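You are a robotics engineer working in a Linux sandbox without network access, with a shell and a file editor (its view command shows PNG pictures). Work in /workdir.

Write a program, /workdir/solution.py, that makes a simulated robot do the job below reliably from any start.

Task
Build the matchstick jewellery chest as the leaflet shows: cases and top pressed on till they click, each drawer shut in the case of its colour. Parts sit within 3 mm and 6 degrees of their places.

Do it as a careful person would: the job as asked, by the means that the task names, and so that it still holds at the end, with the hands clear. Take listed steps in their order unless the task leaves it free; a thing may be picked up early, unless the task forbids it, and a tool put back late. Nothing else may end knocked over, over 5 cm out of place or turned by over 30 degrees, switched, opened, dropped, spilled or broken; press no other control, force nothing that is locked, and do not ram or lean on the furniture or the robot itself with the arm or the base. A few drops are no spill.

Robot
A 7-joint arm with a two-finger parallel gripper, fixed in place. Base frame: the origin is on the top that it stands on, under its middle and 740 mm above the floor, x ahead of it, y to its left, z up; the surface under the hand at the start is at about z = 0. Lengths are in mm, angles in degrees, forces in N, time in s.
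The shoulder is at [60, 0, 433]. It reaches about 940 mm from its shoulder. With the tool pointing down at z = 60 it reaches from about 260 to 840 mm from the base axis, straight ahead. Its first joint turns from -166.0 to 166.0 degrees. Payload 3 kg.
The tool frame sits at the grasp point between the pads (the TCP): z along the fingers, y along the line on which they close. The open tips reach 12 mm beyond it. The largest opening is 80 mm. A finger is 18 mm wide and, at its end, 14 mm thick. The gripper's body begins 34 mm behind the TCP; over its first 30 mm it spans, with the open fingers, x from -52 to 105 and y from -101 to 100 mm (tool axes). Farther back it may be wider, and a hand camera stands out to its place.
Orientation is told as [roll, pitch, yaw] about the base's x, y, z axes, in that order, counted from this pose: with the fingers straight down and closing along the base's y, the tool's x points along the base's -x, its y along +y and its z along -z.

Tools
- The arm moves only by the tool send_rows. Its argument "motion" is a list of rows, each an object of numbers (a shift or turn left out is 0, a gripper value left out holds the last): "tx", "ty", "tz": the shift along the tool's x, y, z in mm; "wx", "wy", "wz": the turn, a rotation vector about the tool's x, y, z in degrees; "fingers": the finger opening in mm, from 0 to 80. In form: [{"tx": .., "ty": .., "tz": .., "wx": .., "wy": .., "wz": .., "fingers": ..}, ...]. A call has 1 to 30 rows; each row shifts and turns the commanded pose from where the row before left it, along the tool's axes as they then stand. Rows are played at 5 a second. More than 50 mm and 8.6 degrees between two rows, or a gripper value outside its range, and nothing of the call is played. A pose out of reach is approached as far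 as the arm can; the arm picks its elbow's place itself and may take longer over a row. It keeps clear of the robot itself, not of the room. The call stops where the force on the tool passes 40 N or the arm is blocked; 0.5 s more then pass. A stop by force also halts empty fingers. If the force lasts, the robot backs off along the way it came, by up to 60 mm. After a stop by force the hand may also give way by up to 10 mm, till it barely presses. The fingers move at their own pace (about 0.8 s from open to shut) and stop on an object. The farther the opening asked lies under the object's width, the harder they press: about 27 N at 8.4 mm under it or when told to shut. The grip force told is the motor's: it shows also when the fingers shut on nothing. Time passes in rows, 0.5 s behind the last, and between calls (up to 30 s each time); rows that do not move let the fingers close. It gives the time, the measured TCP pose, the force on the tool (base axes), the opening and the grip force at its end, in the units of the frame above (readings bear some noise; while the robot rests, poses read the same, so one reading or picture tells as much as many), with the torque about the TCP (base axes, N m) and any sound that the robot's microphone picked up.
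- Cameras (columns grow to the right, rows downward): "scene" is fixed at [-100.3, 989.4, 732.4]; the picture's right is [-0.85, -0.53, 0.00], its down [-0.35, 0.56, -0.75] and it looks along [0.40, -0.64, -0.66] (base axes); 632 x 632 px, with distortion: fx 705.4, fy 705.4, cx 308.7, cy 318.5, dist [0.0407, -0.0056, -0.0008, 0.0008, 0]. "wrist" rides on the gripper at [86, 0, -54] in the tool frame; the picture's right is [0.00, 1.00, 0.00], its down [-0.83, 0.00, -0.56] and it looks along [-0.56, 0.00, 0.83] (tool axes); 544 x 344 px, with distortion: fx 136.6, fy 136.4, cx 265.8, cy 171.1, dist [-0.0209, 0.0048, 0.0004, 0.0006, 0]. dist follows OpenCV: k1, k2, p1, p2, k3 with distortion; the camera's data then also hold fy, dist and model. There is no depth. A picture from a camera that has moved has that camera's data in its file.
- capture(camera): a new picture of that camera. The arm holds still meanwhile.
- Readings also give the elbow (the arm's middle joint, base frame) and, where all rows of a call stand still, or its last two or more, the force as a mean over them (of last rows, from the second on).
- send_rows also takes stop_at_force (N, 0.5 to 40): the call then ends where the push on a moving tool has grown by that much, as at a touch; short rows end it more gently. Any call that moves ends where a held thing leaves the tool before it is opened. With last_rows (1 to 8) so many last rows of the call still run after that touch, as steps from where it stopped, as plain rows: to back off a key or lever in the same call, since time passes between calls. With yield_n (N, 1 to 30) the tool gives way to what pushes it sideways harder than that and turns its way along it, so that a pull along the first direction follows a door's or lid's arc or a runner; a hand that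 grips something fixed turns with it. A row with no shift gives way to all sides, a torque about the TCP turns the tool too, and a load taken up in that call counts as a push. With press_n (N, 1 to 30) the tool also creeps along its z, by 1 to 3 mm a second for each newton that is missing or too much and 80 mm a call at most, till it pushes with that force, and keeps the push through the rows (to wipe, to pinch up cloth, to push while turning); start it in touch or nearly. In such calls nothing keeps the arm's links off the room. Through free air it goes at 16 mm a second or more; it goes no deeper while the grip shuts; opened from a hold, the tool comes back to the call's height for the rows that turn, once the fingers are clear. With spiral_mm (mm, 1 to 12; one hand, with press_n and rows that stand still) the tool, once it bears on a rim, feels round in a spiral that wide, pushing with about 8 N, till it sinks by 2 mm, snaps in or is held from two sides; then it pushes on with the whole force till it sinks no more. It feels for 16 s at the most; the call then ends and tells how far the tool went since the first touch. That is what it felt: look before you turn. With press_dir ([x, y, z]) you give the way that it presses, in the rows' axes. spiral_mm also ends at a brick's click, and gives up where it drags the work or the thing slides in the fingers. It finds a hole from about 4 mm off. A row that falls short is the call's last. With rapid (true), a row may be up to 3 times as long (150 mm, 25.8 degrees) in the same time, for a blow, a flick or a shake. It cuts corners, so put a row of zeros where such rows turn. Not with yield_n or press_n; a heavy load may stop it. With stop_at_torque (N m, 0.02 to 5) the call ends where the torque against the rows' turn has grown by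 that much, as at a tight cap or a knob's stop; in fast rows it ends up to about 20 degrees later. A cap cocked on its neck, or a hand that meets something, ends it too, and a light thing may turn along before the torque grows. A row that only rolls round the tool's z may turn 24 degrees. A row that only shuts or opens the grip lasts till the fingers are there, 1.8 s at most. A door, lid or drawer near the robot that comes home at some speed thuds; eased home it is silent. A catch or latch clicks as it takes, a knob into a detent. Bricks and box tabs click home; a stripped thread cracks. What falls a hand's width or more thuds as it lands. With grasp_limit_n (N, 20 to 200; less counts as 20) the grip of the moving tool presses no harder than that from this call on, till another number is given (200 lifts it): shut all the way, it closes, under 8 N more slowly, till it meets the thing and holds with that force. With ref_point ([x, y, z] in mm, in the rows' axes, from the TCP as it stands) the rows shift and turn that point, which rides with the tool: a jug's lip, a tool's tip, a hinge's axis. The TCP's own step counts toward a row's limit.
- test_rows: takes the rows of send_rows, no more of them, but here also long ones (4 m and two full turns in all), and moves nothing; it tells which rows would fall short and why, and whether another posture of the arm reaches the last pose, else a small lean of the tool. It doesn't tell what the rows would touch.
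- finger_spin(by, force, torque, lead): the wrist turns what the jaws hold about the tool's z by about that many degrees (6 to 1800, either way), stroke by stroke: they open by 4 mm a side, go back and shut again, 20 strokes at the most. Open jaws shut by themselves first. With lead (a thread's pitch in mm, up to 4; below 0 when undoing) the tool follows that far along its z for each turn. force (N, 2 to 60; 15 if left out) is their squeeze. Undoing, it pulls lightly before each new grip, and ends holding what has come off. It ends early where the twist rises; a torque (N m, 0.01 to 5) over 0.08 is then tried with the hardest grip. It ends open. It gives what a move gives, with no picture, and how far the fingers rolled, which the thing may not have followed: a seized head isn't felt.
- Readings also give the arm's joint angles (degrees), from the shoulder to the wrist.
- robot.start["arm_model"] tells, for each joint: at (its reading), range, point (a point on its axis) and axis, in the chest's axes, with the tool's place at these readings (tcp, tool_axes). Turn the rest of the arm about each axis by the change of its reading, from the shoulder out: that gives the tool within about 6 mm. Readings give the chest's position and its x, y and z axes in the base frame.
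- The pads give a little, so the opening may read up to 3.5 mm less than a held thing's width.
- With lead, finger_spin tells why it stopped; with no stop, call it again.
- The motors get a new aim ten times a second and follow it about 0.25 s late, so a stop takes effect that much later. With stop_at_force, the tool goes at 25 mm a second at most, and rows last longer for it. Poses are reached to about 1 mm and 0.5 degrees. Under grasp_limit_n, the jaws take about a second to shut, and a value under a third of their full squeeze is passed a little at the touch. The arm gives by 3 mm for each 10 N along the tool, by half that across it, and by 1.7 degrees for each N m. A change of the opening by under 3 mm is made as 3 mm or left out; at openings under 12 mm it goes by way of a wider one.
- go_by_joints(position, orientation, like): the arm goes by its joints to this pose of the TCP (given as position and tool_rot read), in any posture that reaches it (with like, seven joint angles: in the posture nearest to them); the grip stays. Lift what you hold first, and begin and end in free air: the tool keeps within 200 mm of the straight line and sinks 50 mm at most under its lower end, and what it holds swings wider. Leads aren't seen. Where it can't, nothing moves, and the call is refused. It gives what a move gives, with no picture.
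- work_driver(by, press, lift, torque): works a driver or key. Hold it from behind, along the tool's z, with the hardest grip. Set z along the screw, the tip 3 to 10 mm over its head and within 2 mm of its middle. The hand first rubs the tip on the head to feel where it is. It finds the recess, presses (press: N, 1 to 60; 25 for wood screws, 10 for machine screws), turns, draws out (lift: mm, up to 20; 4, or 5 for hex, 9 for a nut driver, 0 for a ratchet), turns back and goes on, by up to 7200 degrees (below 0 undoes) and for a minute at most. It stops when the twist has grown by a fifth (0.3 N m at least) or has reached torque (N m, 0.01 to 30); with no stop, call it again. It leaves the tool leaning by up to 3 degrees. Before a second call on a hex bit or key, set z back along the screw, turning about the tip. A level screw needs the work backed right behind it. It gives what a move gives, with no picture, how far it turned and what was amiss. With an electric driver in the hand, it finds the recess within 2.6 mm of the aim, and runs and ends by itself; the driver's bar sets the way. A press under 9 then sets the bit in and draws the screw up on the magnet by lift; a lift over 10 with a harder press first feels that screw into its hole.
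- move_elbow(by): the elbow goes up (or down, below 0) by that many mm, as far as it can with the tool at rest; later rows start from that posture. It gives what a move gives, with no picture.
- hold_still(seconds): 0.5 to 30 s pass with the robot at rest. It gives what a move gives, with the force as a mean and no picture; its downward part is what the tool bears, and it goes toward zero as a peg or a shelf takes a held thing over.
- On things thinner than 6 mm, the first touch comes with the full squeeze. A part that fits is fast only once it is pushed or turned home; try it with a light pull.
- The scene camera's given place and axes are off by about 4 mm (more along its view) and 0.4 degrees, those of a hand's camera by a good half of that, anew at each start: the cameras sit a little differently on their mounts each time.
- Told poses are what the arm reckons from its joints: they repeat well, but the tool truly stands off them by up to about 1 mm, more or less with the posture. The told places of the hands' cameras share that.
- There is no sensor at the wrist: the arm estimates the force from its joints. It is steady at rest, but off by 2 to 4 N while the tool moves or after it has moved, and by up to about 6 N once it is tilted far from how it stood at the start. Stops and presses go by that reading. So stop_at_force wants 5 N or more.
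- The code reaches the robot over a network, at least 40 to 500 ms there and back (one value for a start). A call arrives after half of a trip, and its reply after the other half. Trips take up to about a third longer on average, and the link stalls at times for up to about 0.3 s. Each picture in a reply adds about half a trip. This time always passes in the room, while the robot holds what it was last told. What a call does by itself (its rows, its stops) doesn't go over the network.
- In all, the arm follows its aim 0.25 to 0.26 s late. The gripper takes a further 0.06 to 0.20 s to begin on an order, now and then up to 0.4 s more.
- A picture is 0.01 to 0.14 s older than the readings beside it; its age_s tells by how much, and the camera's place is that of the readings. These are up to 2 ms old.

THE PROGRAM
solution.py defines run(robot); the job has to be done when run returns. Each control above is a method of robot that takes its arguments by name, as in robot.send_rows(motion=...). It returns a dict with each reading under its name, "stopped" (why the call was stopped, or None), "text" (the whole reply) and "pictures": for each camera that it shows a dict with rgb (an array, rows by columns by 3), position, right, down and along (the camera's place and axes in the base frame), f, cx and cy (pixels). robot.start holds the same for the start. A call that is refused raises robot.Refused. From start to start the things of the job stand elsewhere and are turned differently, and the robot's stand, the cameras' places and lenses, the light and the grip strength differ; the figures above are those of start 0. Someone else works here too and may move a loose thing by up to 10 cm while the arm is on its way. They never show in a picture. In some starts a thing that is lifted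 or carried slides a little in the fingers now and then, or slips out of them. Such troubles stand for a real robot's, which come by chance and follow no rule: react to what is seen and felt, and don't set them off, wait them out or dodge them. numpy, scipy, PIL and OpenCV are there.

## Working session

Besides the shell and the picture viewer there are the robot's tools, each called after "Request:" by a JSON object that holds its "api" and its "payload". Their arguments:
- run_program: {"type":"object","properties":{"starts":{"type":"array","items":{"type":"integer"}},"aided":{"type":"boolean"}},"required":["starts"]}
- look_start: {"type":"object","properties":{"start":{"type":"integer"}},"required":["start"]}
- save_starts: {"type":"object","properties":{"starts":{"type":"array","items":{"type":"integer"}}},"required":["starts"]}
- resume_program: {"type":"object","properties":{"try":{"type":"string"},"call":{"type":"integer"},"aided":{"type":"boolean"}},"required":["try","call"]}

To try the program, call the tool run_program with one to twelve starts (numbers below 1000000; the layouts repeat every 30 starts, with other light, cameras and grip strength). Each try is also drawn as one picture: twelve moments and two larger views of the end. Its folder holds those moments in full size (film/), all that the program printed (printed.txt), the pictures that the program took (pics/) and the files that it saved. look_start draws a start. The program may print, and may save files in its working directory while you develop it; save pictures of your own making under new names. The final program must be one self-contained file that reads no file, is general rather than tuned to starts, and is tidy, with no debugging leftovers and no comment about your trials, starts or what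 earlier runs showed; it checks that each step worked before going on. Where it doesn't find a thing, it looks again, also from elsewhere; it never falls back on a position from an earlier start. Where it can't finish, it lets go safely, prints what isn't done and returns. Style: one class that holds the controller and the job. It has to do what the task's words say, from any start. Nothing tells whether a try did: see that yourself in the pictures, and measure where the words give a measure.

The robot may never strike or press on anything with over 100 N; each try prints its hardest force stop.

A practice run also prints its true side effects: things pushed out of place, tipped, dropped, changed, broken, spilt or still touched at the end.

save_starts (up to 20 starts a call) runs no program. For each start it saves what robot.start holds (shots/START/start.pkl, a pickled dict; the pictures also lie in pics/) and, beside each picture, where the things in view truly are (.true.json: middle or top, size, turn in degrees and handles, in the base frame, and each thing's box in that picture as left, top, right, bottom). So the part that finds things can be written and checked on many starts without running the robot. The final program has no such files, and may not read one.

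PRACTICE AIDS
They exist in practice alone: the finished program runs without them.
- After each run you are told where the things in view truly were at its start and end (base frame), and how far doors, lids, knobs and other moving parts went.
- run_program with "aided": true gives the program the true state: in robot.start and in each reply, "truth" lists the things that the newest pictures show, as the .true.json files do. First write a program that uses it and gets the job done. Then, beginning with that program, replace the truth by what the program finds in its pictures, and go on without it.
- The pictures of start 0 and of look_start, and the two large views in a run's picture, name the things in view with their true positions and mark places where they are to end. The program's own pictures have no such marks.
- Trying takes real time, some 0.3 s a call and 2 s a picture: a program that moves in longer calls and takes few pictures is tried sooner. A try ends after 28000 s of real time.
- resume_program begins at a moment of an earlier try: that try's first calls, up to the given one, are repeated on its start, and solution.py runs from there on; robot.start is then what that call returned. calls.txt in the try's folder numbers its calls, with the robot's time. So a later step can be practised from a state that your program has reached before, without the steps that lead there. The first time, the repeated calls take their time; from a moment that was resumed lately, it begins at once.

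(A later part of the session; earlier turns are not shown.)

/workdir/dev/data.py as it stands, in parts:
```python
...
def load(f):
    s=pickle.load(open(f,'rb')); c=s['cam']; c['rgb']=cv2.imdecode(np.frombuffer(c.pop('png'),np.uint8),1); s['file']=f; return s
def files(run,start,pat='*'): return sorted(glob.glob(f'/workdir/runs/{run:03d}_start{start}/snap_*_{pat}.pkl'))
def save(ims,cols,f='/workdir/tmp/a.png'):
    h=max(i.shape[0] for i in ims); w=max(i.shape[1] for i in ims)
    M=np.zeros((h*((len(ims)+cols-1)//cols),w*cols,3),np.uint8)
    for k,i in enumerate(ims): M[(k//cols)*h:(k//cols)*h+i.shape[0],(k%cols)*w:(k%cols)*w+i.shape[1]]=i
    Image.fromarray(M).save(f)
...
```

```bash
cd /workdir; ls; ls dev dev/v1 runs; wc -l dev/v1/*.py dev/*.py; cat dev/v1/core.py
```

```text
dev
pics
runs
shots
solution.py
start0
tmp
dev:
base.py
cam.py
data.py
e1.py
e2.py
e3.py
e4.py
e5.py
e6.py
e7.py
e8.py
kin.py
logs.sh
mont.py
rect.py
v1

dev/v1:
aid.py
core.py
fake.py
servo.py
tol.py

runs:
003_start9
004_start0
005_start10
006_start10
007_start10
008_start9
009_start9
010_start10
011_start10
012_start10
013_start10
014_start0
014_start1
014_start10
014_start9
015_start1
015_start10
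015_start15
015_start9
016_start1
016_start10
016_start15
016_start9
017_start0
017_start11
017_start12
017_start2
017_start3
017_start4
017_start5
017_start6
017_start7
017_start8
018_start6
019_start6
020_start6
021_start6
  118 dev/v1/aid.py
  455 dev/v1/core.py
   39 dev/v1/fake.py
   25 dev/v1/servo.py
   21 dev/v1/tol.py
   71 dev/base.py
   19 dev/cam.py
   11 dev/data.py
   34 dev/e1.py
   36 dev/e2.py
   24 dev/e3.py
   19 dev/e4.py
   39 dev/e5.py
   62 dev/e6.py
   16 dev/e7.py
   41 dev/e8.py
   28 dev/kin.py
   15 dev/mont.py
   22 dev/rect.py
 1095 total
import itertools

import cv2
import numpy as np
from numpy.linalg import inv, norm
from scipy.sparse import csr_matrix
from scipy.sparse.csgraph import dijkstra
from scipy.spatial import cKDTree
from scipy.spatial.transform import Rotation


def frame(position=(0, 0, 0), yaw=0, pitch=0, roll=0):
    pose = np.eye(4)
    pose[:3, :3] = Rotation.from_euler('xyz', [roll, pitch, yaw], degrees=True).as_matrix()
    pose[:3, 3] = position
    return pose


DOWN = np.diag([-1.0, 1.0, -1.0, 1.0])


def tool(position, yaw=0, pitch=0, roll=0):
    return frame(position, yaw, pitch, roll) @ DOWN


def shifted(pose, by):
    pose = pose.copy()
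    pose[:3, 3] += by
    return pose


def heading(pose):
    return np.degrees(np.arctan2(-pose[0, 1], pose[1, 1]))


def turn_between(a, b):
    return Rotation.from_matrix(a[:3, :3].T @ b[:3, :3]).as_rotvec(degrees=True)


def blend(a, b, shares):
    poses = np.tile(np.eye(4), (len(shares), 1, 1))
    poses[:, :3, 3] = a[:3, 3] + np.outer(shares, b[:3, 3] - a[:3, 3])
    turns = Rotation.from_rotvec(np.outer(shares, turn_between(a, b)), degrees=True)
    poses[:, :3, :3] = a[:3, :3] @ turns.as_matrix()
    return poses


def rows_through(poses):
    rows = []
    for a, b in zip(poses, poses[1:]):
        values = [*(a[:3, :3].T @ (b[:3, 3] - a[:3, 3])), *turn_between(a, b)]
        rows.append(dict(zip(('tx', 'ty', 'tz', 'wx', 'wy', 'wz'), map(float, values))))
    return rows


def box(x, y, z, pose=np.eye(4)):
    spans = np.array([x, y, z], float)
    return pose @ frame(spans.mean(1)), np.abs(spans[:, 1] - spans[:, 0]) / 2


def gaps(poses_a, halves_a, poses_b, halves_b):
    """Clearances between two broadcast sets of boxes, by their separating axes."""
    turn_a = np.swapaxes(poses_a[..., :3, :3], -1, -2)
    turn = turn_a @ poses_b[..., :3, :3]
    size = np.abs(turn)
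    shift = (turn_a @ (poses_b[..., :3, 3] - poses_a[..., :3, 3])[..., None])[..., 0]
    faces_a = np.abs(shift) - halves_a - (size * halves_b[..., None, :]).sum(-1)
    faces_b = np.abs((turn * shift[..., None]).sum(-2)) - halves_b - (size * halves_a[..., None]).sum(-2)
    i, j = [1, 2, 0], [2, 0, 1]
    edges = (np.abs(shift[..., j, None] * turn[..., i, :] - shift[..., i, None] * turn[..., j, :])
             - halves_a[..., i, None] * size[..., j, :] - halves_a[..., j, None] * size[..., i, :]
             - halves_b[..., None, i] * size[..., j] - halves_b[..., None, j] * size[..., i])
    edges = np.where(size < 0.999, edges / np.sqrt(np.maximum(1 - turn ** 2, 1e-6)), -np.inf)
    return np.maximum(np.maximum(faces_a.max(-1), faces_b.max(-1)), edges.max((-1, -2)))


COLOURS = ('red', 'green', 'blue', 'yellow')
SEATS = {'foot': frame()}
SEATS.update({c + ' case': frame((0, 0, 14 + 30.1 * k)) for k, c in enumerate(COLOURS)})
SEATS['top'] = frame((0, 0, 134.5))
SEATS.update({c + ' drawer': frame((-1, 0, 21 + 30.1 * k)) for k, c in enumerate(COLOURS)})
SEATS.update({'mirror': frame((19.5, 0, 141.8)), 'left cone': frame((-12, 27, 149.5)),
              'right cone': frame((-12, -27, 149.5))})
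BOUNDS = {'foot': ((-45, 45), (-52, 52), (0, 18)), 'case': ((-29, 29), (-29, 29), (0, 34)),
          'top': ((-29, 29), (-42, 42), (0, 25)), 'drawer': ((-40, 26), (-23, 23), (0, 19)),
          'mirror': ((-3, 3), (-28, 28), (0, 66)), 'cone': ((-8.5, 8.5), (-8.5, 8.5), (0, 35))}
WIDTHS = {'case': 58, 'top': 58, 'drawer': 46, 'mirror': 6, 'cone': 17}
LIFTS = {'case': 33, 'top': 29, 'drawer': 24, 'mirror': 22, 'cone': 39}
HAND = [box((-21, 21), (-101, 101), (-100, -34)), box((-54, -20), (-17, 17), (-84, -46)),
        box((-13.5, 13.5), (-22, 22), (-13, 13), frame((92, 0, -64.5), pitch=-34)),
        box((20, 95), (-12, 12), (-125, -72)), box((-50, 50), (-92, 50), (-160, -100)),
        box((-58, 58), (-58, 58), (-265, -150))]


def kind(name):
    return name.split()[-1]


class ChestBuilder:
    def __init__(self, robot):
        self.robot = robot
        self.random = np.random.default_rng(0)
        self.loose = {}
        self.built = ['foot']
        self.foot = self.board = self.holder = None
        self.held = self.in_hand = None
        model = robot.start['arm_model']
        self.shoulder = np.add(robot.start['chest position'], model['point'][1])
        self.note(robot.start)

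    # ---- the arm

    def note(self, reply):
        roll, pitch, yaw = reply['tool_rot']
        self.pose = tool(reply['position'], yaw, pitch, roll)
        self.force = np.array(reply['ft_force'])
        self.opening = reply['opening']
        self.joints = np.array(reply['joint angles'])
        return reply

    def play(self, rows, **options):
        for first in range(0, len(rows), 30):
            reply = self.note(self.robot.send_rows(motion=rows[first:first + 30], **options))
            if self.held and self.opening < WIDTHS[kind(self.held)] - 4:
                raise RuntimeError(f'the {self.held} left the fingers')
            if reply['stopped'] or 'out of reach' in reply['text']:
                if 'stop_at_force' in options or 'press_n' in options:
                    break
                raise RuntimeError('the arm was stopped on its way')
        return reply

    @staticmethod
    def leg(start, goal, step):
        count = max(1, norm(goal[:3, 3] - start[:3, 3]) / step, norm(turn_between(start, goal)) / 8)
        return blend(start, goal, np.linspace(0, 1, int(np.ceil(count)) + 1))

    def move(self, goal, step=20, **options):
        return self.play(rows_through(self.leg(self.pose, goal, step)), **options)

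    def nudge(self, by, step=3, **options):
        return self.move(shifted(self.pose, by), step, **options)

    def settle(self, goal, within=0.3):
        for _ in range(8):
            if np.abs(goal[:3, 3] - self.pose[:3, 3]).max() < within and norm(turn_between(self.pose, goal)) < within:
                break
            self.move(goal, 6)

    def fingers(self, opening, **options):
        return self.play([{'fingers': float(opening)}], **options)

    def wrists(self, poses):
        axis = poses[:, :3, 2]
        flange = poses[:, :3, 3] - 207 * axis
        side = self.shoulder + (0, 0, 290) + (flange - self.shoulder) * (0.3, 0.3, 0) - flange
        side -= axis * (side * axis).sum(1, keepdims=True)
        return flange + 88 * side / norm(side, axis=1, keepdims=True)

    def elbow_room(self, poses):
        return norm(self.wrists(poses) - self.shoulder, axis=1)

    def angles(self, pose):
        yaw, pitch, roll = Rotation.from_matrix((pose @ DOWN)[:3, :3]).as_euler('ZYX', degrees=True)
        x, y, _ = pose[:3, 3] - 207 * pose[:3, 2] - self.shoulder
        middle = np.degrees(np.arctan2(y, x)) + 45
        return np.array([middle + (yaw - middle + 180) % 360 - 180, pitch, roll])

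    def raise_elbow(self):
        if abs(self.joints[2]) > 12:
            self.note(self.robot.move_elbow(by=300))

    # ---- keeping clear

    def obstacles(self, skip=()):
        board = self.board
        fixed = [box((-120, 180), (-340, 340), (-60, 0), board), box((-2000, 2000), (-2000, 2000), (-90, -27), board),
                 box((-57, 57), (-64, 64), (0, 10), board),
                 box((0, 60), (-400, 400), (0, 400), board @ frame((197, 0, -27), pitch=36)),
                 box((-200, 152), (-133, 218), (0, 103))]
        if self.holder is not None and 'mirror' not in skip:
            fixed.append(box((-9, 9), (-36, 36), (0, 10), self.holder))
        things = {**self.loose, **{name: self.foot @ SEATS[name] for name in self.built}}
        return fixed + [box(*BOUNDS[kind(name)], pose) for name, pose in things.items()
                        if name != self.held and name not in skip]

    def clearance(self, poses, obstacles, opening):
        solids = list(HAND)
        for side, (z, thick) in itertools.product((-1, 1), (((2, 12), 16), ((-10, 2), 21), ((-34, -10), 28))):
            solids.append(box((-9, 9), (side * opening / 2, side * (opening / 2 + thick)), z))
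        if self.held:
            solids.append(box(*BOUNDS[kind(self.held)], self.in_hand))
        wrists = np.tile(np.eye(4), (len(poses), 1, 1, 1))
        wrists[:, 0, :3, 3] = self.wrists(poses)
        mine = np.concatenate([poses[:, None] @ np.array([s[0] for s in solids]), wrists], 1)
        halves = np.array([s[1] for s in solids] + [(58, 58, 58)])
        others, sizes = (np.array(column) for column in zip(*obstacles))
        inside = np.einsum('psok,okl->psol', mine[:, :, None, :3, 3] - others[:, :3, 3], others[:, :3, :3])
        result = (np.abs(inside) - sizes).max(-1) - norm(halves, axis=1)[:, None]
        p, s, o = np.nonzero(result < 20)
        result[p, s, o] = gaps(mine[p, s], halves[s], others[o], sizes[o])
        return np.minimum(result.min(1), 20)

    @staticmethod
    def poses_of(states):
        poses = np.tile(np.eye(4), (len(states), 1, 1))
        poses[:, :3, 3] = states[:, :3]
        poses[:, :3, :3] = Rotation.from_euler('ZYX', states[:, 3:], degrees=True).as_matrix()
        return poses @ DOWN

    def sweep(self, a, b, step=25, turn=8):
        count = max(1, norm((b - a)[:3]) / step, np.abs(b - a)[3:].sum() / turn)
        return self.poses_of(np.linspace(a, b, int(np.ceil(count)) + 1))

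    def plan(self, goal, room, sway, flare):
        """A low, short way to goal as a list of states: x, y, z, yaw, pitch, roll."""
        ends = np.array([self.pose, goal])
        first, last = (np.r_[pose[:3, 3], self.angles(pose)] for pose in ends)
        obstacles = self.obstacles() + [box((-120, 180), (-340, 340), (0, 22), self.board)]
        end_gaps, end_room = self.clearance(ends, obstacles, self.opening), self.elbow_room(ends)

        def free(poses):
            away = norm(poses[:, None, :3, 3] - ends[:, :3, 3], axis=2)
            wanted = np.minimum(15, (end_gaps - 1.5 + flare * away[..., None]).min(1))
            return ((self.elbow_room(poses) > np.minimum(room, (end_room - 15 + 0.1 * away).min(1)))
                    & (self.clearance(poses, obstacles, self.opening) > wanted).all(1))

        def passable(a, b):
            return free(self.sweep(a, b, 12, 5)).all()

        if passable(first, last):
            return [first, last]
        draw = self.random
        spread = draw.uniform((-170, -340, 40), (180, 340, 330), (5000, 3)) @ self.board[:3, :3].T + self.board[:3, 3]
        turns = first[3:] + np.clip(draw.uniform(-0.2, 1.2, (5000, 1)), 0, 1) * (last - first)[3:]
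        turns += draw.normal(0, (sway, sway / 2, 0), turns.shape)
        near = [end + draw.normal(0, reach, (150, 6)) * (1, 1, 1, sway / 60, sway / 120, 0)
                for end in (first, last) for reach in (15, 40)]
        states = np.concatenate([np.c_[spread, turns], *near])
        states = np.r_[[first, last], states[free(self.poses_of(states))]]
        lengths, neighbours = cKDTree(states).query(states, min(24, len(states)))
        i, j = np.repeat(np.arange(len(states)), neighbours.shape[1]), neighbours.ravel()
        u, v, z = ((states[:, :3] - self.board[:3, 3]) @ self.board[:3, :3]).T
        toll = 1 + bool(self.held) * (z / 100 + 2 * ((u < -90) | (u > 150) | (np.abs(v) > 310)))
        costs = 1 + lengths.ravel() * (toll[i] + toll[j])
        for _ in range(80):
            graph = csr_matrix((costs, (i, j)), (len(states), len(states)))
            previous = dijkstra(graph, directed=False, indices=1, return_predecessors=True)[1]
            if previous[0] < 0:
                return None
            way = [0]
            while way[-1] != 1:
                way.append(previous[way[-1]])
            blocked = [(a, b) for a, b in zip(way, way[1:]) if not passable(states[a], states[b])]
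            for a, b in blocked:
                costs[(i == a) & (j == b) | (i == b) & (j == a)] = np.inf
            if not blocked:
                route = [0]
                while route[-1] != 1:
                    route.append(next(k for k in way[::-1] if passable(states[route[-1]], states[k])))
                return list(states[route])
        return None

    def travel(self, goal):
        for limits in ((290, 0, 0.3), (290, 15, 0.2), (290, 25, 0.1), (330, 30, 0.1), (270, 40, 0.05), (250, 50, 0)):
            route = self.plan(goal, *limits)
            if route is None:
                continue
            legs = list(zip(route, route[1:]))
            trial = [row for a, b in legs for row in rows_through(self.sweep(a, b, 150, 30))]
            if 'fall short' not in self.robot.test_rows(motion=trial[:30])['text']:
                self.play([row for a, b in legs for row in rows_through(self.sweep(a, b)) + [{}]])
                self.raise_elbow()
                return
        raise RuntimeError('no free way for the arm')

    # ---- taking and putting

    @staticmethod
    def grips(name, final):
        def grip(x, z, yaw, pitch):
            tilt = np.radians(abs(pitch))
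            return tool((x, 0, max(z, 3.5 + 12 * np.cos(tilt) + 9 * np.sin(tilt))), yaw, pitch)
        tilts = (0, 12, -12, 25, -25)
        if kind(name) == 'drawer' and final:
            return [tool((-25, 0, 16.5), 180, 60)]
        if kind(name) == 'cone':
            return [grip(0, 0, yaw, -8) for yaw in (0, 45, -45, 90, -90, 135, -135, 180)]
        places, z, yaws = {'case': ((0,), 21, (0, 180)), 'top': ((0,), 0, (90, -90)),
                           'drawer': ((-2, -13, 9), 0, (0, 180)), 'mirror': ((0,), 65, (90, -90))}[kind(name)]
        return [grip(x, z, yaw, pitch) for pitch in tilts for x in places for yaw in yaws]

    def hover(self, name, grasp):
        return shifted(grasp, (0, 0, LIFTS[kind(name)]))

    def span(self, name):
        return WIDTHS[kind(name)] + 13

    def comfort(self, name, grasp, skip):
        """How well the hand fits at a grasp and over it: under 0 it does not, 1 is ample."""
        poses = blend(grasp, self.hover(name, grasp), np.linspace(0, 1, 4))
        free = self.clearance(poses, self.obstacles(skip), self.span(name)).min(0)
        return min(1, free[0] - 1, (free[1:].min() - 1.5) / 4, (self.elbow_room(poses).min() - 230) / 50)

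    def choose_grip(self, name, final):
        rated = [(self.comfort(name, self.loose[name] @ grip, (name,)), grip) for grip in self.grips(name, final)]
        comfort, grip = max(rated, key=lambda pair: round(pair[0], 1))
        return grip if comfort > 0 else None

    def take(self, name, final=True):
        for _ in range(4):
            grip = self.choose_grip(name, final)
            if grip is None:
                raise RuntimeError(f'no way to take the {name}')
            hover = self.hover(name, self.loose[name] @ grip)
            self.travel(hover)
            self.fingers(self.span(name))
            self.look_at(name)
            grasp = self.loose[name] @ grip
            there = self.hover(name, grasp)
            if norm(there[:3, 3] - hover[:3, 3]) < 8 and norm(turn_between(there, hover)) < 8:
                break
        else:
            raise RuntimeError(f'the {name} does not stay in its place')
        self.move(there)
        if self.move(shifted(grasp, (0, 0, 2)), 5, stop_at_force=8)['stopped']:
            self.move(there)
            raise RuntimeError(f'the fingers met something at the {name}')
        self.settle(grasp, 0.6)
        self.fingers(0)
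        if abs(self.opening - WIDTHS[kind(name)]) > 2.5:
            self.fingers(self.span(name))
            self.move(there)
            raise RuntimeError(f'the {name} is not between the fingers')
        self.held, self.in_hand = name, inv(self.pose) @ self.loose.pop(name)
        self.look_at_grasp()
        self.move(shifted(self.pose, (0, 0, 15)), 5)
        self.move(shifted(self.hover(name, grasp), (0, 0, 0)), 10)

    def let_go(self):
        name, self.held = self.held, None
        self.fingers(self.span(name))

    def holding_at(self, place):
        return place @ inv(self.in_hand)

    def bring_over(self, name, height):
        seat = SEATS[name]
        self.travel(shifted(self.holding_at(self.foot @ seat), (0, 0, height + 20)))
        self.look_at_chest()
        self.settle(shifted(self.holding_at(self.foot @ seat), (0, 0, height + 3)))
        self.look_at_chest()
        self.settle(shifted(self.holding_at(self.foot @ seat), (0, 0, height + 2)))
        return self.holding_at(self.foot @ seat)

    def push_down(self, goal, force, step=2.0):
        """Lowers the tool along the upright line through goal till it clicks or bears force."""
        free = self.force[2]
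        for _ in range(30):
            aside = np.clip(0.5 * (goal - self.pose)[:2, 3], -0.4, 0.4)
            if 'snap' in self.nudge((*aside, -step))['text']:
                return True
            if self.force[2] - free > force:
                break
        return False

    def unload(self):
        for _ in range(4):
            if self.force[2] < 1.5:
                break
            self.nudge((0, 0, self.force[2] / 2.6))

    def press_on(self, name):
        self.take(name)
        goal = self.bring_over(name, 4)
        clicked = self.push_down(goal, 7, 1.5)
        if not clicked and self.pose[2, 3] - goal[2, 3] > 2.5:
            clicked = 'snap' in self.play([{}], press_n=12, spiral_mm=5, press_dir=list(-self.pose[2, :3]))['text']
        if not clicked:
            clicked = self.push_down(self.pose, 22)
        self.unload()
        self.let_go()
        self.move(self.hover(name, self.pose))
        self.built.append(name)
        self.check(name, clicked)

    def stand_on(self, name):
        if kind(name) == 'cone':
            self.loose[name] = self.loose[name] @ frame(yaw=heading(self.foot) - heading(self.loose[name]))
        self.take(name)
        if kind(name) == 'cone':
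            self.in_hand = self.in_hand @ frame(yaw=heading(self.pose) - heading(self.pose @ self.in_hand))
        goal = self.bring_over(name, 11 if kind(name) == 'cone' else 7)
        self.push_down(goal, 7)
        home = self.pose[2, 3] - goal[2, 3] < 2
        self.unload()
        self.let_go()
        self.move(self.hover(name, self.pose))
        self.built.append(name)
        self.check(name, home)

    def stage(self, name):
        self.take(name, final=False)
        final = self.grips(name, True)[0]
        for v in (150, 180, 210, 240, 270):
            place = self.board @ frame((-66, v, 0))
            grasp = self.holding_at(place)
            held, self.held = self.held, None
            fits = min(self.comfort(name, grasp, ()), self.comfort(name, place @ final, ())) > 0.8
            self.held = held
            if fits:
                break
        else:
            raise RuntimeError(f'no room to regrip the {name}')
        self.travel(self.hover(name, grasp))
        self.look_at_hand()
        grasp = self.holding_at(place)
        self.move(shifted(grasp, (0, 0, 2)), 6)
        self.move(shifted(grasp, (0, 0, -0.5)), 2)
        self.loose[name] = place
        self.let_go()
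        self.move(self.hover(name, self.pose))

    def slide_in(self, name):
        if self.choose_grip(name, True) is None:
            self.stage(name)
        self.take(name)

        def at(depth):
            return self.holding_at(self.foot @ SEATS[name] @ frame((depth - 54, 0, 0.6)))
        self.travel(shifted(at(-20), (0, 0, 8)))
        self.look_at_chest()
        self.settle(at(-5))
        self.look_at_chest()
        self.settle(at(-2))
        for depth in (3, 8):
            self.settle(at(depth), 0.4)
        self.look_at_chest()
        self.move(at(32), 3)
        self.let_go()
        self.move(self.foot @ SEATS[name] @ tool((-80, 0, 12), 180, 60), 10)
        self.fingers(0)
        self.move(self.foot @ SEATS[name] @ tool((-78, 0, 9.5), 180, 60), 10)
        self.move(self.foot @ SEATS[name] @ tool((-60, 0, 9.5), 180, 60), 3)
        self.settle(self.foot @ SEATS[name] @ tool((-55.5, 0, 9.5), 180, 60), 0.4)
        self.move(self.foot @ SEATS[name] @ tool((-85, 0, 15), 180, 60), 10)
        self.built.append(name)
        self.check(name, True)

    def build(self):
        self.survey()
        steps = {'case': self.press_on, 'top': self.press_on, 'drawer': self.slide_in,
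                 'mirror': self.stand_on, 'cone': self.stand_on}
        for name in list(SEATS)[1:]:
            steps[kind(name)](name)
        self.move(shifted(self.pose, (0, 0, 60)))
```

```bash
cd /workdir; cat dev/v1/aid.py; cat dev/data.py dev/cam.py dev/mont.py dev/logs.sh
```

```text
import pickle, traceback, time
LOG = open('log.txt', 'w')
np.set_printoptions(suppress=True, precision=1, linewidth=200)
def log(*a):
    LOG.write(' '.join(str(x) for x in a) + '\n'); LOG.flush()
KNOWN = ('time_s','position','tool_rot','ft_force','torque','opening','gripper_force','joint angles','elbow','joints allow','chest','mean force')
def extra(r): return [l for l in r['text'].split('\n') if not l.startswith(KNOWN)]
TRUE = {'foot': 'chest foot', 'top': 'chest top', 'mirror': 'little mirror', 'left cone': 'ring cone', 'right cone': 'ring cone'}
for c in COLOURS:
    TRUE[c + ' case'] = c + ' drawer case'; TRUE[c + ' drawer'] = c + ' little drawer'
class Spy:
    def __init__(s, robot): s.r = robot; s.start = robot.start; s.n = 0; s.truth = robot.start.get('truth', []); s.t = 0; s.last = {}; s.owner = None
    def __getattr__(s, k):
        f = getattr(s.r, k)
        def g(**kw):
            r = f(**kw); s.n += 1; s.t = r.get('time_s', s.t)
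            if r.get('truth') is not None: s.truth = r['truth']
            e = extra(r)
            if k == 'test_rows':
                if 'fall short' in r['text']: log('  #%d test' % s.n, r['text'][:250].replace('\n', ' '))
            elif k != 'capture' and e and not (k == 'move_elbow' and 'out of reach' in e[0]): log('  #%d %.0fs' % (s.n, s.t), k, r['position'], r['ft_force'], r['opening'], e)
            return r
        return g
class Aided(ChestBuilder):
    nsnap = 0
    def snap(self, tag, cam='wrist'):
        r = self.robot.capture(camera=cam)
        c = dict(r['pictures'][cam]); c['png'] = cv2.imencode('.png', c.pop('rgb'))[1].tobytes()
        pickle.dump(dict(cam=c, truth=r.get('truth'), tag=tag, pose=self.pose, opening=self.opening, joints=self.joints, held=self.held, in_hand=self.in_hand, built=list(self.built), loose=dict(self.loose), foot=self.foot, call=self.robot.n),
                    open('snap_%03d_%s_%s.pkl' % (self.nsnap, cam, tag.replace(' ', '-')), 'wb')); self.nsnap += 1
    def true(self, name, near=None):
        ts = [t for t in self.robot.truth if t['name'] == TRUE[name]]
        if not ts: return None, None
        if near is not None: ts.sort(key=lambda t: norm(np.array(t['centre']) - near[:3, 3]))
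        t = ts[0]
        return frame(t['centre'], t['yaw'] + 90) @ frame(-np.array(BOUNDS[kind(name)]).mean(1)), t
    def flat(self, pose):
        pose = pose.copy(); pose[2, 3] = 27; return pose
    def survey(self):
        f = self.true('foot')[0]
        self.foot = self.flat(f if f is not None else self.true('mirror')[0] @ frame((-142, 0, 0))); self.board = self.foot.copy()
        for n in list(SEATS)[1:]:
            near = self.foot @ frame((138, -250 if n == 'left cone' else -305, 0))
            p = self.true(n, near)[0]
            if p is not None: self.loose[n] = self.flat(p)
        self.holder = self.loose['mirror'].copy()
        self.travel(self.foot @ tool((0, 0, 220), 0)); self.snap('high')
        for yaw in (-30, 45, 120, 195):
            self.travel(self.foot @ tool((0, 0, 75), yaw)); self.snap('calib')
    def refresh(self):
        for n in self.loose:
            p, t = self.true(n, self.loose[n])
            if p is None: continue
            d = inv(self.loose[n]) @ p
            if norm(d[:3, 3]) > 3 or abs(heading(d)) > 3 and kind(n) != 'cone' or t['tilt'] > 3:
                if kind(n) == 'cone' and (norm(d[:3, 3]) > 120 or sum(x['name'] == 'ring cone' for x in self.robot.truth) < 2): continue
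                log('  MOVED', n, 'by', d[:3, 3], 'turn %.0f' % heading(d), 'tilt', t['tilt'], 'now at', (inv(self.board) @ p)[:3, 3], 't', self.robot.t)
                if t['tilt'] > 10: continue
                self.loose[n] = self.flat(p)
    def look_at(self, name):
        self.snap('hover ' + name); self.refresh()
    def _grasp(self):
        self.snap('grasp ' + self.held)
        p, t = self.true(self.held, self.pose); d = inv(self.pose @ self.in_hand) @ p
        if norm(d[:3, 3]) > 2.5: log('  grasp off', d[:3, 3])
        c = self.in_hand @ frame(); self.in_hand[1, 3] = 0
    def look_at_hand(self, snap=True):
        if snap: self.snap('hand ' + self.held)
        p, t = self.true(self.held, self.pose); b = self.pose @ self.in_hand; d = inv(b) @ p
        if norm(d[:3, 3]) > 1.8 or t['tilt'] > 1.5:
            log('  SLID', self.held, d[:3, 3], 'turn %.0f' % heading(d), 'tilt', t['tilt'], 't', self.robot.t)
            if t['tilt'] < 3: self.in_hand = inv(self.pose) @ shifted(b, p[:3, 3] - b[:3, 3]); self.in_hand[1, 3] = 0
    def look_at_chest(self):
        self.snap('chest ' + self.held); self.look_at_hand(False)
        p, t = self.true('foot')
        if p is not None:
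            if t['tilt'] > 0: log('  tower tilt', t['tilt'])
            if norm((p - self.foot)[:2, 3]) > 0: log('  foot now', p[:3, 3], heading(p))
            self.foot = self.flat(p)
    def check(self, name, ok):
        self.snap('done ' + name)
        p, t = self.true(name, self.foot @ SEATS[name]); d = inv(self.foot @ SEATS[name]) @ p
        log('DONE', name, ok, d[:3, 3], 'turn %.0f tilt %d' % (heading(d), t['tilt']), 'q', self.joints.round(), '#%d t %.0f' % (self.robot.n, self.robot.t))
        if norm(d[:3, 3]) > 3.5: raise ValueError('not seated')
    def travel(self, goal):
        t = time.process_time(); super().travel(goal); t = time.process_time() - t
        if t > 2 or abs(self.joints[2]) > 30: log('  travel %.1fs' % t, goal[:3, 3], self.joints.round())
    def push_down(self, goal, force, step=2.0):
        r = super().push_down(goal, force, step); log('  pushed', r, (self.pose - goal)[:3, 3], self.force); return r
    def take(self, name, final=True):
        super().take(name, final)
    def look_at_grasp(self):
        self.t0 = self.robot.t; self.p0 = self.pose[:3, 3].copy(); self._grasp()
    def build(self):
        self.survey()
        steps = {'case': self.press_on, 'top': self.press_on, 'drawer': self.slide_in, 'mirror': self.stand_on, 'cone': self.stand_on}
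        for name in list(SEATS)[1:]:
            for k in range(3):
                try:
                    steps[kind(name)](name); break
                except (RuntimeError, ValueError) as e:
                    log('TROUBLE', name, e, '#%d t %.0f' % (self.robot.n, self.robot.t))
                    self.note(self.robot.hold_still(seconds=1.5)); self.snap('trouble'); self.snap('trouble', 'scene')
                    if self.held and 'left the fingers' in str(e):
                        p, t = self.true(self.held, self.pose); h = self.held; self.held = None
                        log('   DROP after %.0fs, %.0f mm; hand' % (self.robot.t - self.t0 - 2, norm(self.pose[:3, 3] - self.p0)), (inv(self.board) @ self.pose)[:3, 3], 'lies', t and ((inv(self.board) @ np.r_[t['centre'], 1])[:3], 'yaw', (t['yaw'] + 90 - heading(self.board)) % 360, 'tilt', t['tilt'], t['foot_top_z']))
                        if not (t is None or t['tilt'] > 5 or abs(p[2, 3] - 27) > 2):
                            self.loose[h] = self.flat(p); continue
                    elif self.held: return
                    elif 'no way' not in str(e) and not isinstance(e, ValueError): continue
                    if kind(name) in ('case', 'top'): return
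                    self.loose.pop(name, None); break
        self.move(shifted(self.pose, (0, 0, 60))); log('END')
def run(robot):
    try: Aided(Spy(robot)).build()
    except Exception: log(traceback.format_exc())
import glob,pickle,cv2,numpy as np
from PIL import Image
def load(f):
    s=pickle.load(open(f,'rb')); c=s['cam']; c['rgb']=cv2.imdecode(np.frombuffer(c.pop('png'),np.uint8),1); s['file']=f; return s
def files(run,start,pat='*'): return sorted(glob.glob(f'/workdir/runs/{run:03d}_start{start}/snap_*_{pat}.pkl'))
def save(ims,cols,f='/workdir/tmp/a.png'):
    h=max(i.shape[0] for i in ims); w=max(i.shape[1] for i in ims)
    M=np.zeros((h*((len(ims)+cols-1)//cols),w*cols,3),np.uint8)
    for k,i in enumerate(ims): M[(k//cols)*h:(k//cols)*h+i.shape[0],(k%cols)*w:(k%cols)*w+i.shape[1]]=i
    Image.fromarray(M).save(f)
def up(im,s): return cv2.resize(im,None,fx=s,fy=s,interpolation=cv2.INTER_CUBIC)
import numpy as np, cv2, pickle, json
def proj(c, P):
    P=np.asarray(P,float); M=np.array([c['right'],c['down'],c['along']])
    q=(P-c['position'])@M.T; x=q[...,0]/q[...,2]; y=q[...,1]/q[...,2]
    k1,k2,p1,p2,k3=c['dist']; r2=x*x+y*y; g=1+k1*r2+k2*r2**2+k3*r2**3
    xd=x*g+2*p1*x*y+p2*(r2+2*x*x); yd=y*g+p1*(r2+2*y*y)+2*p2*x*y
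    return np.stack([c['f']*xd+c['cx'],c['fy']*yd+c['cy']],-1)
def ray(c,px):
    K=np.array([[c['f'],0,c['cx']],[0,c['fy'],c['cy']],[0,0,1]])
    n=cv2.undistortPoints(np.array(px,float).reshape(-1,1,2),K,np.array(c['dist'])).reshape(-1,2)
    return np.c_[n,np.ones(len(n))]@np.array([c['right'],c['down'],c['along']])
def onz(c,px,z):
    d=ray(c,px); return c['position']+d*((z-c['position'][2])/d[:,2])[:,None]
def ortho(c,x0,x1,y0,y1,z,res):
    xs=np.arange(x0,x1,res); ys=np.arange(y0,y1,res)
    X,Y=np.meshgrid(xs,ys,indexing='ij')
    uv=proj(c,np.stack([X,Y,np.full_like(X,z)],-1)).astype(np.float32)
    return cv2.remap(c['rgb'],uv[...,0],uv[...,1],cv2.INTER_CUBIC)
def start(s): return pickle.load(open(f'/workdir/shots/{s}/start.pkl','rb'))
import sys
from PIL import Image, ImageDraw
def mont(files, out, cols=2, scale=1.0, crop=None):
    ims=[Image.open(f).convert('RGB') for f in files]
    if crop: ims=[i.crop(crop) for i in ims]
    ims=[i.resize((int(i.width*scale),int(i.height*scale)),Image.LANCZOS) for i in ims]
    w=max(i.width for i in ims); h=max(i.height for i in ims)
    M=Image.new('RGB',(w*cols,h*((len(ims)+cols-1)//cols)))
    for k,i in enumerate(ims):
        ImageDraw.Draw(i).text((2,2),files[k].split('/')[-1],fill=(255,0,255))
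        M.paste(i,((k%cols)*w,(k//cols)*h))
    M.save(out)
if __name__=='__main__':
    out,cols,scale,crop=sys.argv[1:5]
    mont(sys.argv[5:],out,int(cols),float(scale),None if crop=='-' else tuple(map(int,crop.split(','))))
#!/bin/bash
# usage: logs.sh RUN [pattern to drop]
for d in /workdir/runs/$1_*; do echo == $(basename $d); grep -v -E "${2:-heard: snap|pushed True|foot now}" $d/log.txt | cut -c1-${3:-260}; done
```

```bash
cd /workdir; ls runs/017_start6 | head -150 | tr '\n' ' '; cat shots/0/pics/*scene*.true.json | head -c 3000; ls shots/0 shots/0/pics; cat dev/rect.py; ls runs/009_start9 | tr '\n' ' '
```

```text
calls.txt film film.png log.txt pics printed.txt snap_000_wrist_high.pkl snap_001_wrist_calib.pkl snap_002_wrist_calib.pkl snap_003_wrist_calib.pkl snap_004_wrist_calib.pkl snap_005_wrist_hover-red-case.pkl snap_006_wrist_grasp-red-case.pkl snap_007_wrist_chest-red-case.pkl snap_008_wrist_chest-red-case.pkl snap_009_wrist_done-red-case.pkl snap_010_wrist_hover-green-case.pkl snap_011_wrist_grasp-green-case.pkl snap_012_wrist_chest-green-case.pkl snap_013_wrist_chest-green-case.pkl snap_014_wrist_done-green-case.pkl snap_015_wrist_hover-blue-case.pkl snap_016_wrist_grasp-blue-case.pkl snap_017_wrist_chest-blue-case.pkl snap_018_wrist_chest-blue-case.pkl snap_019_wrist_done-blue-case.pkl snap_020_wrist_hover-yellow-case.pkl snap_021_wrist_grasp-yellow-case.pkl snap_022_wrist_chest-yellow-case.pkl snap_023_wrist_chest-yellow-case.pkl snap_024_wrist_done-yellow-case.pkl snap_025_wrist_hover-top.pkl snap_026_wrist_grasp-top.pkl snap_027_wrist_chest-top.pkl snap_028_wrist_chest-top.pkl snap_029_wrist_done-top.pkl snap_030_wrist_hover-red-drawer.pkl snap_031_wrist_grasp-red-drawer.pkl snap_032_wrist_hand-red-drawer.pkl snap_033_wrist_hover-red-drawer.pkl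 snap_034_wrist_grasp-red-drawer.pkl snap_035_wrist_chest-red-drawer.pkl snap_036_wrist_chest-red-drawer.pkl snap_037_wrist_chest-red-drawer.pkl snap_038_wrist_done-red-drawer.pkl snap_039_wrist_hover-green-drawer.pkl snap_040_wrist_grasp-green-drawer.pkl snap_041_wrist_hand-green-drawer.pkl snap_042_wrist_hover-green-drawer.pkl snap_043_wrist_grasp-green-drawer.pkl snap_044_wrist_chest-green-drawer.pkl snap_045_wrist_chest-green-drawer.pkl snap_046_wrist_chest-green-drawer.pkl snap_047_wrist_done-green-drawer.pkl snap_048_wrist_hover-blue-drawer.pkl snap_049_wrist_grasp-blue-drawer.pkl snap_050_wrist_hand-blue-drawer.pkl snap_051_wrist_hover-blue-drawer.pkl snap_052_wrist_grasp-blue-drawer.pkl snap_053_wrist_chest-blue-drawer.pkl snap_054_wrist_chest-blue-drawer.pkl snap_055_wrist_chest-blue-drawer.pkl snap_056_wrist_done-blue-drawer.pkl snap_057_wrist_hover-yellow-drawer.pkl snap_058_wrist_grasp-yellow-drawer.pkl snap_059_wrist_hand-yellow-drawer.pkl snap_060_wrist_hover-yellow-drawer.pkl snap_061_wrist_grasp-yellow-drawer.pkl snap_062_wrist_chest-yellow-drawer.pkl snap_063_wrist_chest-yellow-drawer.pkl snap_064_wrist_chest-yellow-drawer.pkl snap_065_wrist_done-yellow-drawer.pkl snap_066_wrist_hover-mirror.pkl snap_067_wrist_grasp-mirror.pkl snap_068_wrist_chest-mirror.pkl snap_069_wrist_chest-mirror.pkl snap_070_wrist_done-mirror.pkl snap_071_wrist_hover-left-cone.pkl snap_072_wrist_grasp-left-cone.pkl snap_073_wrist_chest-left-cone.pkl snap_074_wrist_chest-left-cone.pkl snap_075_wrist_done-left-cone.pkl snap_076_wrist_hover-right-cone.pkl snap_077_wrist_grasp-right-cone.pkl snap_078_wrist_chest-right-cone.pkl snap_079_wrist_chest-right-cone.pkl snap_080_wrist_done-right-cone.pkl solution.py {"time_s": 0.0, "things": [{"name": "red little drawer", "centre": [328.0, 180.0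, 36.0], "size": [46.0, 66.0, 19.0], "yaw": -90.0, "tilt": 0, "foot_top_z": [27.0, 46.0], "box": [323, 252, 367, 287]}, {"name": "green little drawer", "centre": [228.0, 280.0, 36.0], "size": [46.0, 66.0, 19.0], "yaw": -90.0, "tilt": 0, "foot_top_z": [27.0, 46.0], "box": [346, 307, 395, 346]}, {"name": "blue little drawer", "centre": [228.0, 180.0, 36.0], "size": [46.0, 66.0, 19.0], "yaw": -90.0, "tilt": 0, "foot_top_z": [27.0, 46.0], "box": [377, 273, 424, 309]}, {"name": "yellow little drawer", "centre": [328.0, 280.0, 36.0], "size": [46.0, 66.0, 19.0], "yaw": -90.0, "tilt": 0, "foot_top_z": [27.0, 46.0], "box": [289, 285, 336, 322]}, {"name": "little mirror", "centre": [429.0, 425.0, 60.0], "size": [56.0, 6.0, 66.0], "yaw": -90.0, "tilt": 0, "foot_top_z": [27.0, 93.0], "box": [186, 296, 218, 347]}, {"name": "ring cone", "centre": [425.0, 175.0, 45.0], "size": [17.0, 17.0, 35.0], "yaw": -90.0, "tilt": 0, "foot_top_z": [27.0, 62.0], "box": [294, 238, 304, 258]}, {"name": "ring cone", "centre": [425.0, 120.0, 45.0], "size": [17.0, 17.0, 35.0], "yaw": -90.0, "tilt": 0, "foot_top_z": [27.0, 62.0], "box": [311, 222, 321, 242]}, {"name": "red drawer case", "centre": [237.0, 705.0, 44.0], "size": [58.0, 58.0, 34.0], "yaw": -90.0, "tilt": 0, "foot_top_z": [27.0, 61.0], "box": [142, 504, 221, 585]}, {"name": "green drawer case", "centre": [367.0, 585.0, 44.0], "size": [58.0, 58.0, 34.0], "yaw": -90.0, "tilt": 0, "foot_top_z": [27.0, 61.0], "box": [130, 391, 197, 454]}, {"name": "blue drawer case", "centre": [237.0, 585.0, 44.0], "size": [58.0, 58.0, 34.0], "yaw": -90.0, "tilt": 0, "foot_top_z": [27.0, 61.0], "box": [212, 433, 281, 502]}, {"name": "yellow drawer case", "centre": [367.0, 705.0, 44.0], "size": [58.0, 58.0, 34.0], "yaw": -90.0, "tilt": 0, "foot_top_z": [27.0, 61.0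], "box": [55, 454, 133, 528]}, {"name": "chest top", "centre": [425.0, 265.0, 40.0], "size": [84.0, 58.0, 25.0], "yaw": -90.0, "tilt": 0, "foot_top_z": [27.0, 52.0], "box": [239, 257, 298, 304]}, {"name": "chest foot", "centre": [287.0, 425.0, 36.0], "size": [104.0, 90.0, 18.0], "yaw": -90.0, "tilt": 0, "foot_top_z": [27.0, 45.0], "box": [237, 337, 333, 414]}, {"name": "drawer work board", "centre": [317.0, 425.0, 19.0], "size": [680.0, 300.0, 37.0], "yaw": -90.0, "tilt": 0, "foot_top_z": [0.0, 37.0], "box": [-4, 222, 459, 644]}, {"name": "jewellery chest leaflet", "centre": [589.0, 406.0, 133.0], "size": [420.0, 193.0, 265.0], "yaw": -88.0, "tilt": 0, "foot_top_z": [0.0, 265.0], "box": [-18, 101, 256, 419]}]}shots/0:
pics
start.pkl

shots/0/pics:
000_scene.json
000_scene.png
000_scene.true.json
000_wrist.json
000_wrist.png
000_wrist.true.json
import sys; sys.path.insert(0,'/workdir/dev')
from cam import *
import glob
from PIL import Image
from scipy.spatial.transform import Rotation as Rot
def snap(run,k): return pickle.load(open(glob.glob(f'/workdir/runs/{run:03d}_*/snap_{k:03d}_*')[0],'rb'))
def plane(c,o,a,b,ra,rb,S=6,gain=1.5,grid=10):
    xs=np.arange(ra[0],ra[1],1/S); ys=np.arange(rb[0],rb[1],1/S)
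    Y,X=np.meshgrid(ys,xs,indexing='ij')
    uv=proj(c,o+X[...,None]*a+Y[...,None]*b).astype(np.float32)
    im=cv2.remap(c['rgb'],uv[...,0],uv[...,1],cv2.INTER_CUBIC)
    im=np.clip(255*(im/255.*gain)**0.75,0,255).astype(np.uint8)
    ov=im.copy()
    for v in range(-200,200,grid):
        if rb[0]<=v<rb[1]: y=int((v-rb[0])*S); cv2.line(ov,(0,y),(3000,y),(255,0,255),1); cv2.putText(im,'%d'%v,(0,y-2),0,0.4,(255,255,0)); cv2.putText(ov,'%d'%v,(0,y-2),0,0.4,(255,255,0))
        if ra[0]<=v<ra[1]: x=int((v-ra[0])*S); cv2.line(ov,(x,0),(x,3000),(255,0,255),1); cv2.putText(im,'%d'%v,(x,12),0,0.4,(255,255,0)); cv2.putText(ov,'%d'%v,(x,12),0,0.4,(255,255,0))
    return (0.6*im+0.4*ov).astype(np.uint8)
def save(ims,cols,f):
    h=max(i.shape[0] for i in ims); w=max(i.shape[1] for i in ims)
    M=np.zeros((h*((len(ims)+cols-1)//cols),w*cols,3),np.uint8)
    for k,i in enumerate(ims): M[(k//cols)*h:(k//cols)*h+i.shape[0],(k%cols)*w:(k%cols)*w+i.shape[1]]=i
    Image.fromarray(M).save(f)
calls.txt film film.png log.txt pics printed.txt snap_000_wrist_over.pkl snap_001_wrist_foot.pkl snap_002_wrist_foot.pkl snap_003_wrist_foot.pkl snap_004_wrist_foot.pkl snap_005_wrist_foot.pkl snap_006_wrist_foot.pkl snap_007_wrist_foot.pkl snap_008_wrist_foot.pkl snap_009_wrist_foot.pkl snap_010_wrist_case.pkl snap_011_wrist_case.pkl snap_012_wrist_case.pkl snap_013_wrist_case.pkl snap_014_wrist_case.pkl snap_015_wrist_drawer.pkl snap_016_wrist_drawer.pkl snap_017_wrist_drawer.pkl snap_018_wrist_drawer.pkl snap_019_wrist_top.pkl snap_020_wrist_top.pkl snap_021_wrist_top.pkl snap_022_wrist_top.pkl snap_023_wrist_top.pkl snap_024_wrist_cone.pkl snap_025_wrist_cone.pkl snap_026_wrist_cone.pkl snap_027_wrist_mirror.pkl snap_028_wrist_mirror.pkl snap_029_wrist_mirror.pkl snap_030_wrist_mirror.pkl snap_031_wrist_leaflet.pkl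 snap_032_wrist_leaflet.pkl solution.py 
```

View /workdir/start0/pics/000_scene.png

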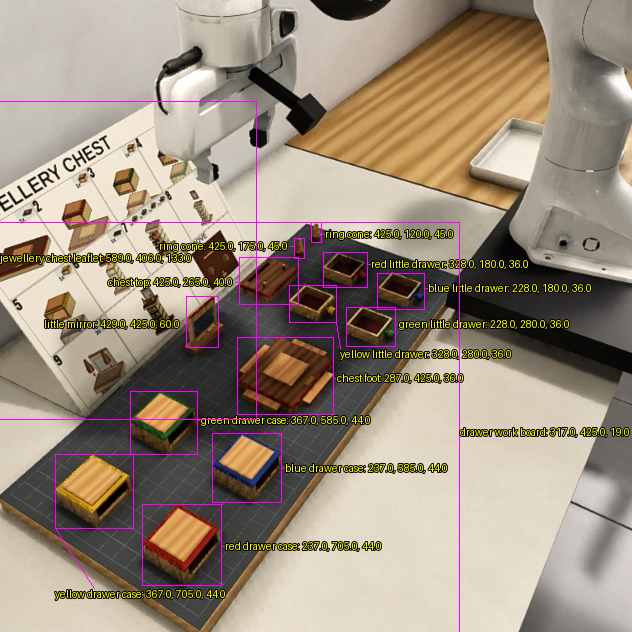

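```bash
cd /workdir/dev; cat > view.py <<'E'
import sys; from data import *
run,start=int(sys.argv[1]),int(sys.argv[2]); ks=list(map(int,sys.argv[3].split(','))); cols=int(sys.argv[4]); sc=float(sys.argv[5])
crop=tuple(map(int,sys.argv[6].split(','))) if len(sys.argv)>6 else None
fs=files(run,start); ims=[]
for k in ks:
    s=load(fs[k]); im=s['cam']['rgb']
    if crop: im=im[crop[1]:crop[3],crop[0]:crop[2]]
    im=up(im,sc); cv2.putText(im,'%d %s'%(k,s['tag']),(3,12),0,0.45,(255,0,255)); ims.append(im)
save(ims,cols)
E
python view.py 17 6 0,1,2,5,6,8,23,25,28,33,35,37 3 1.0
```

```text
(no output)
```

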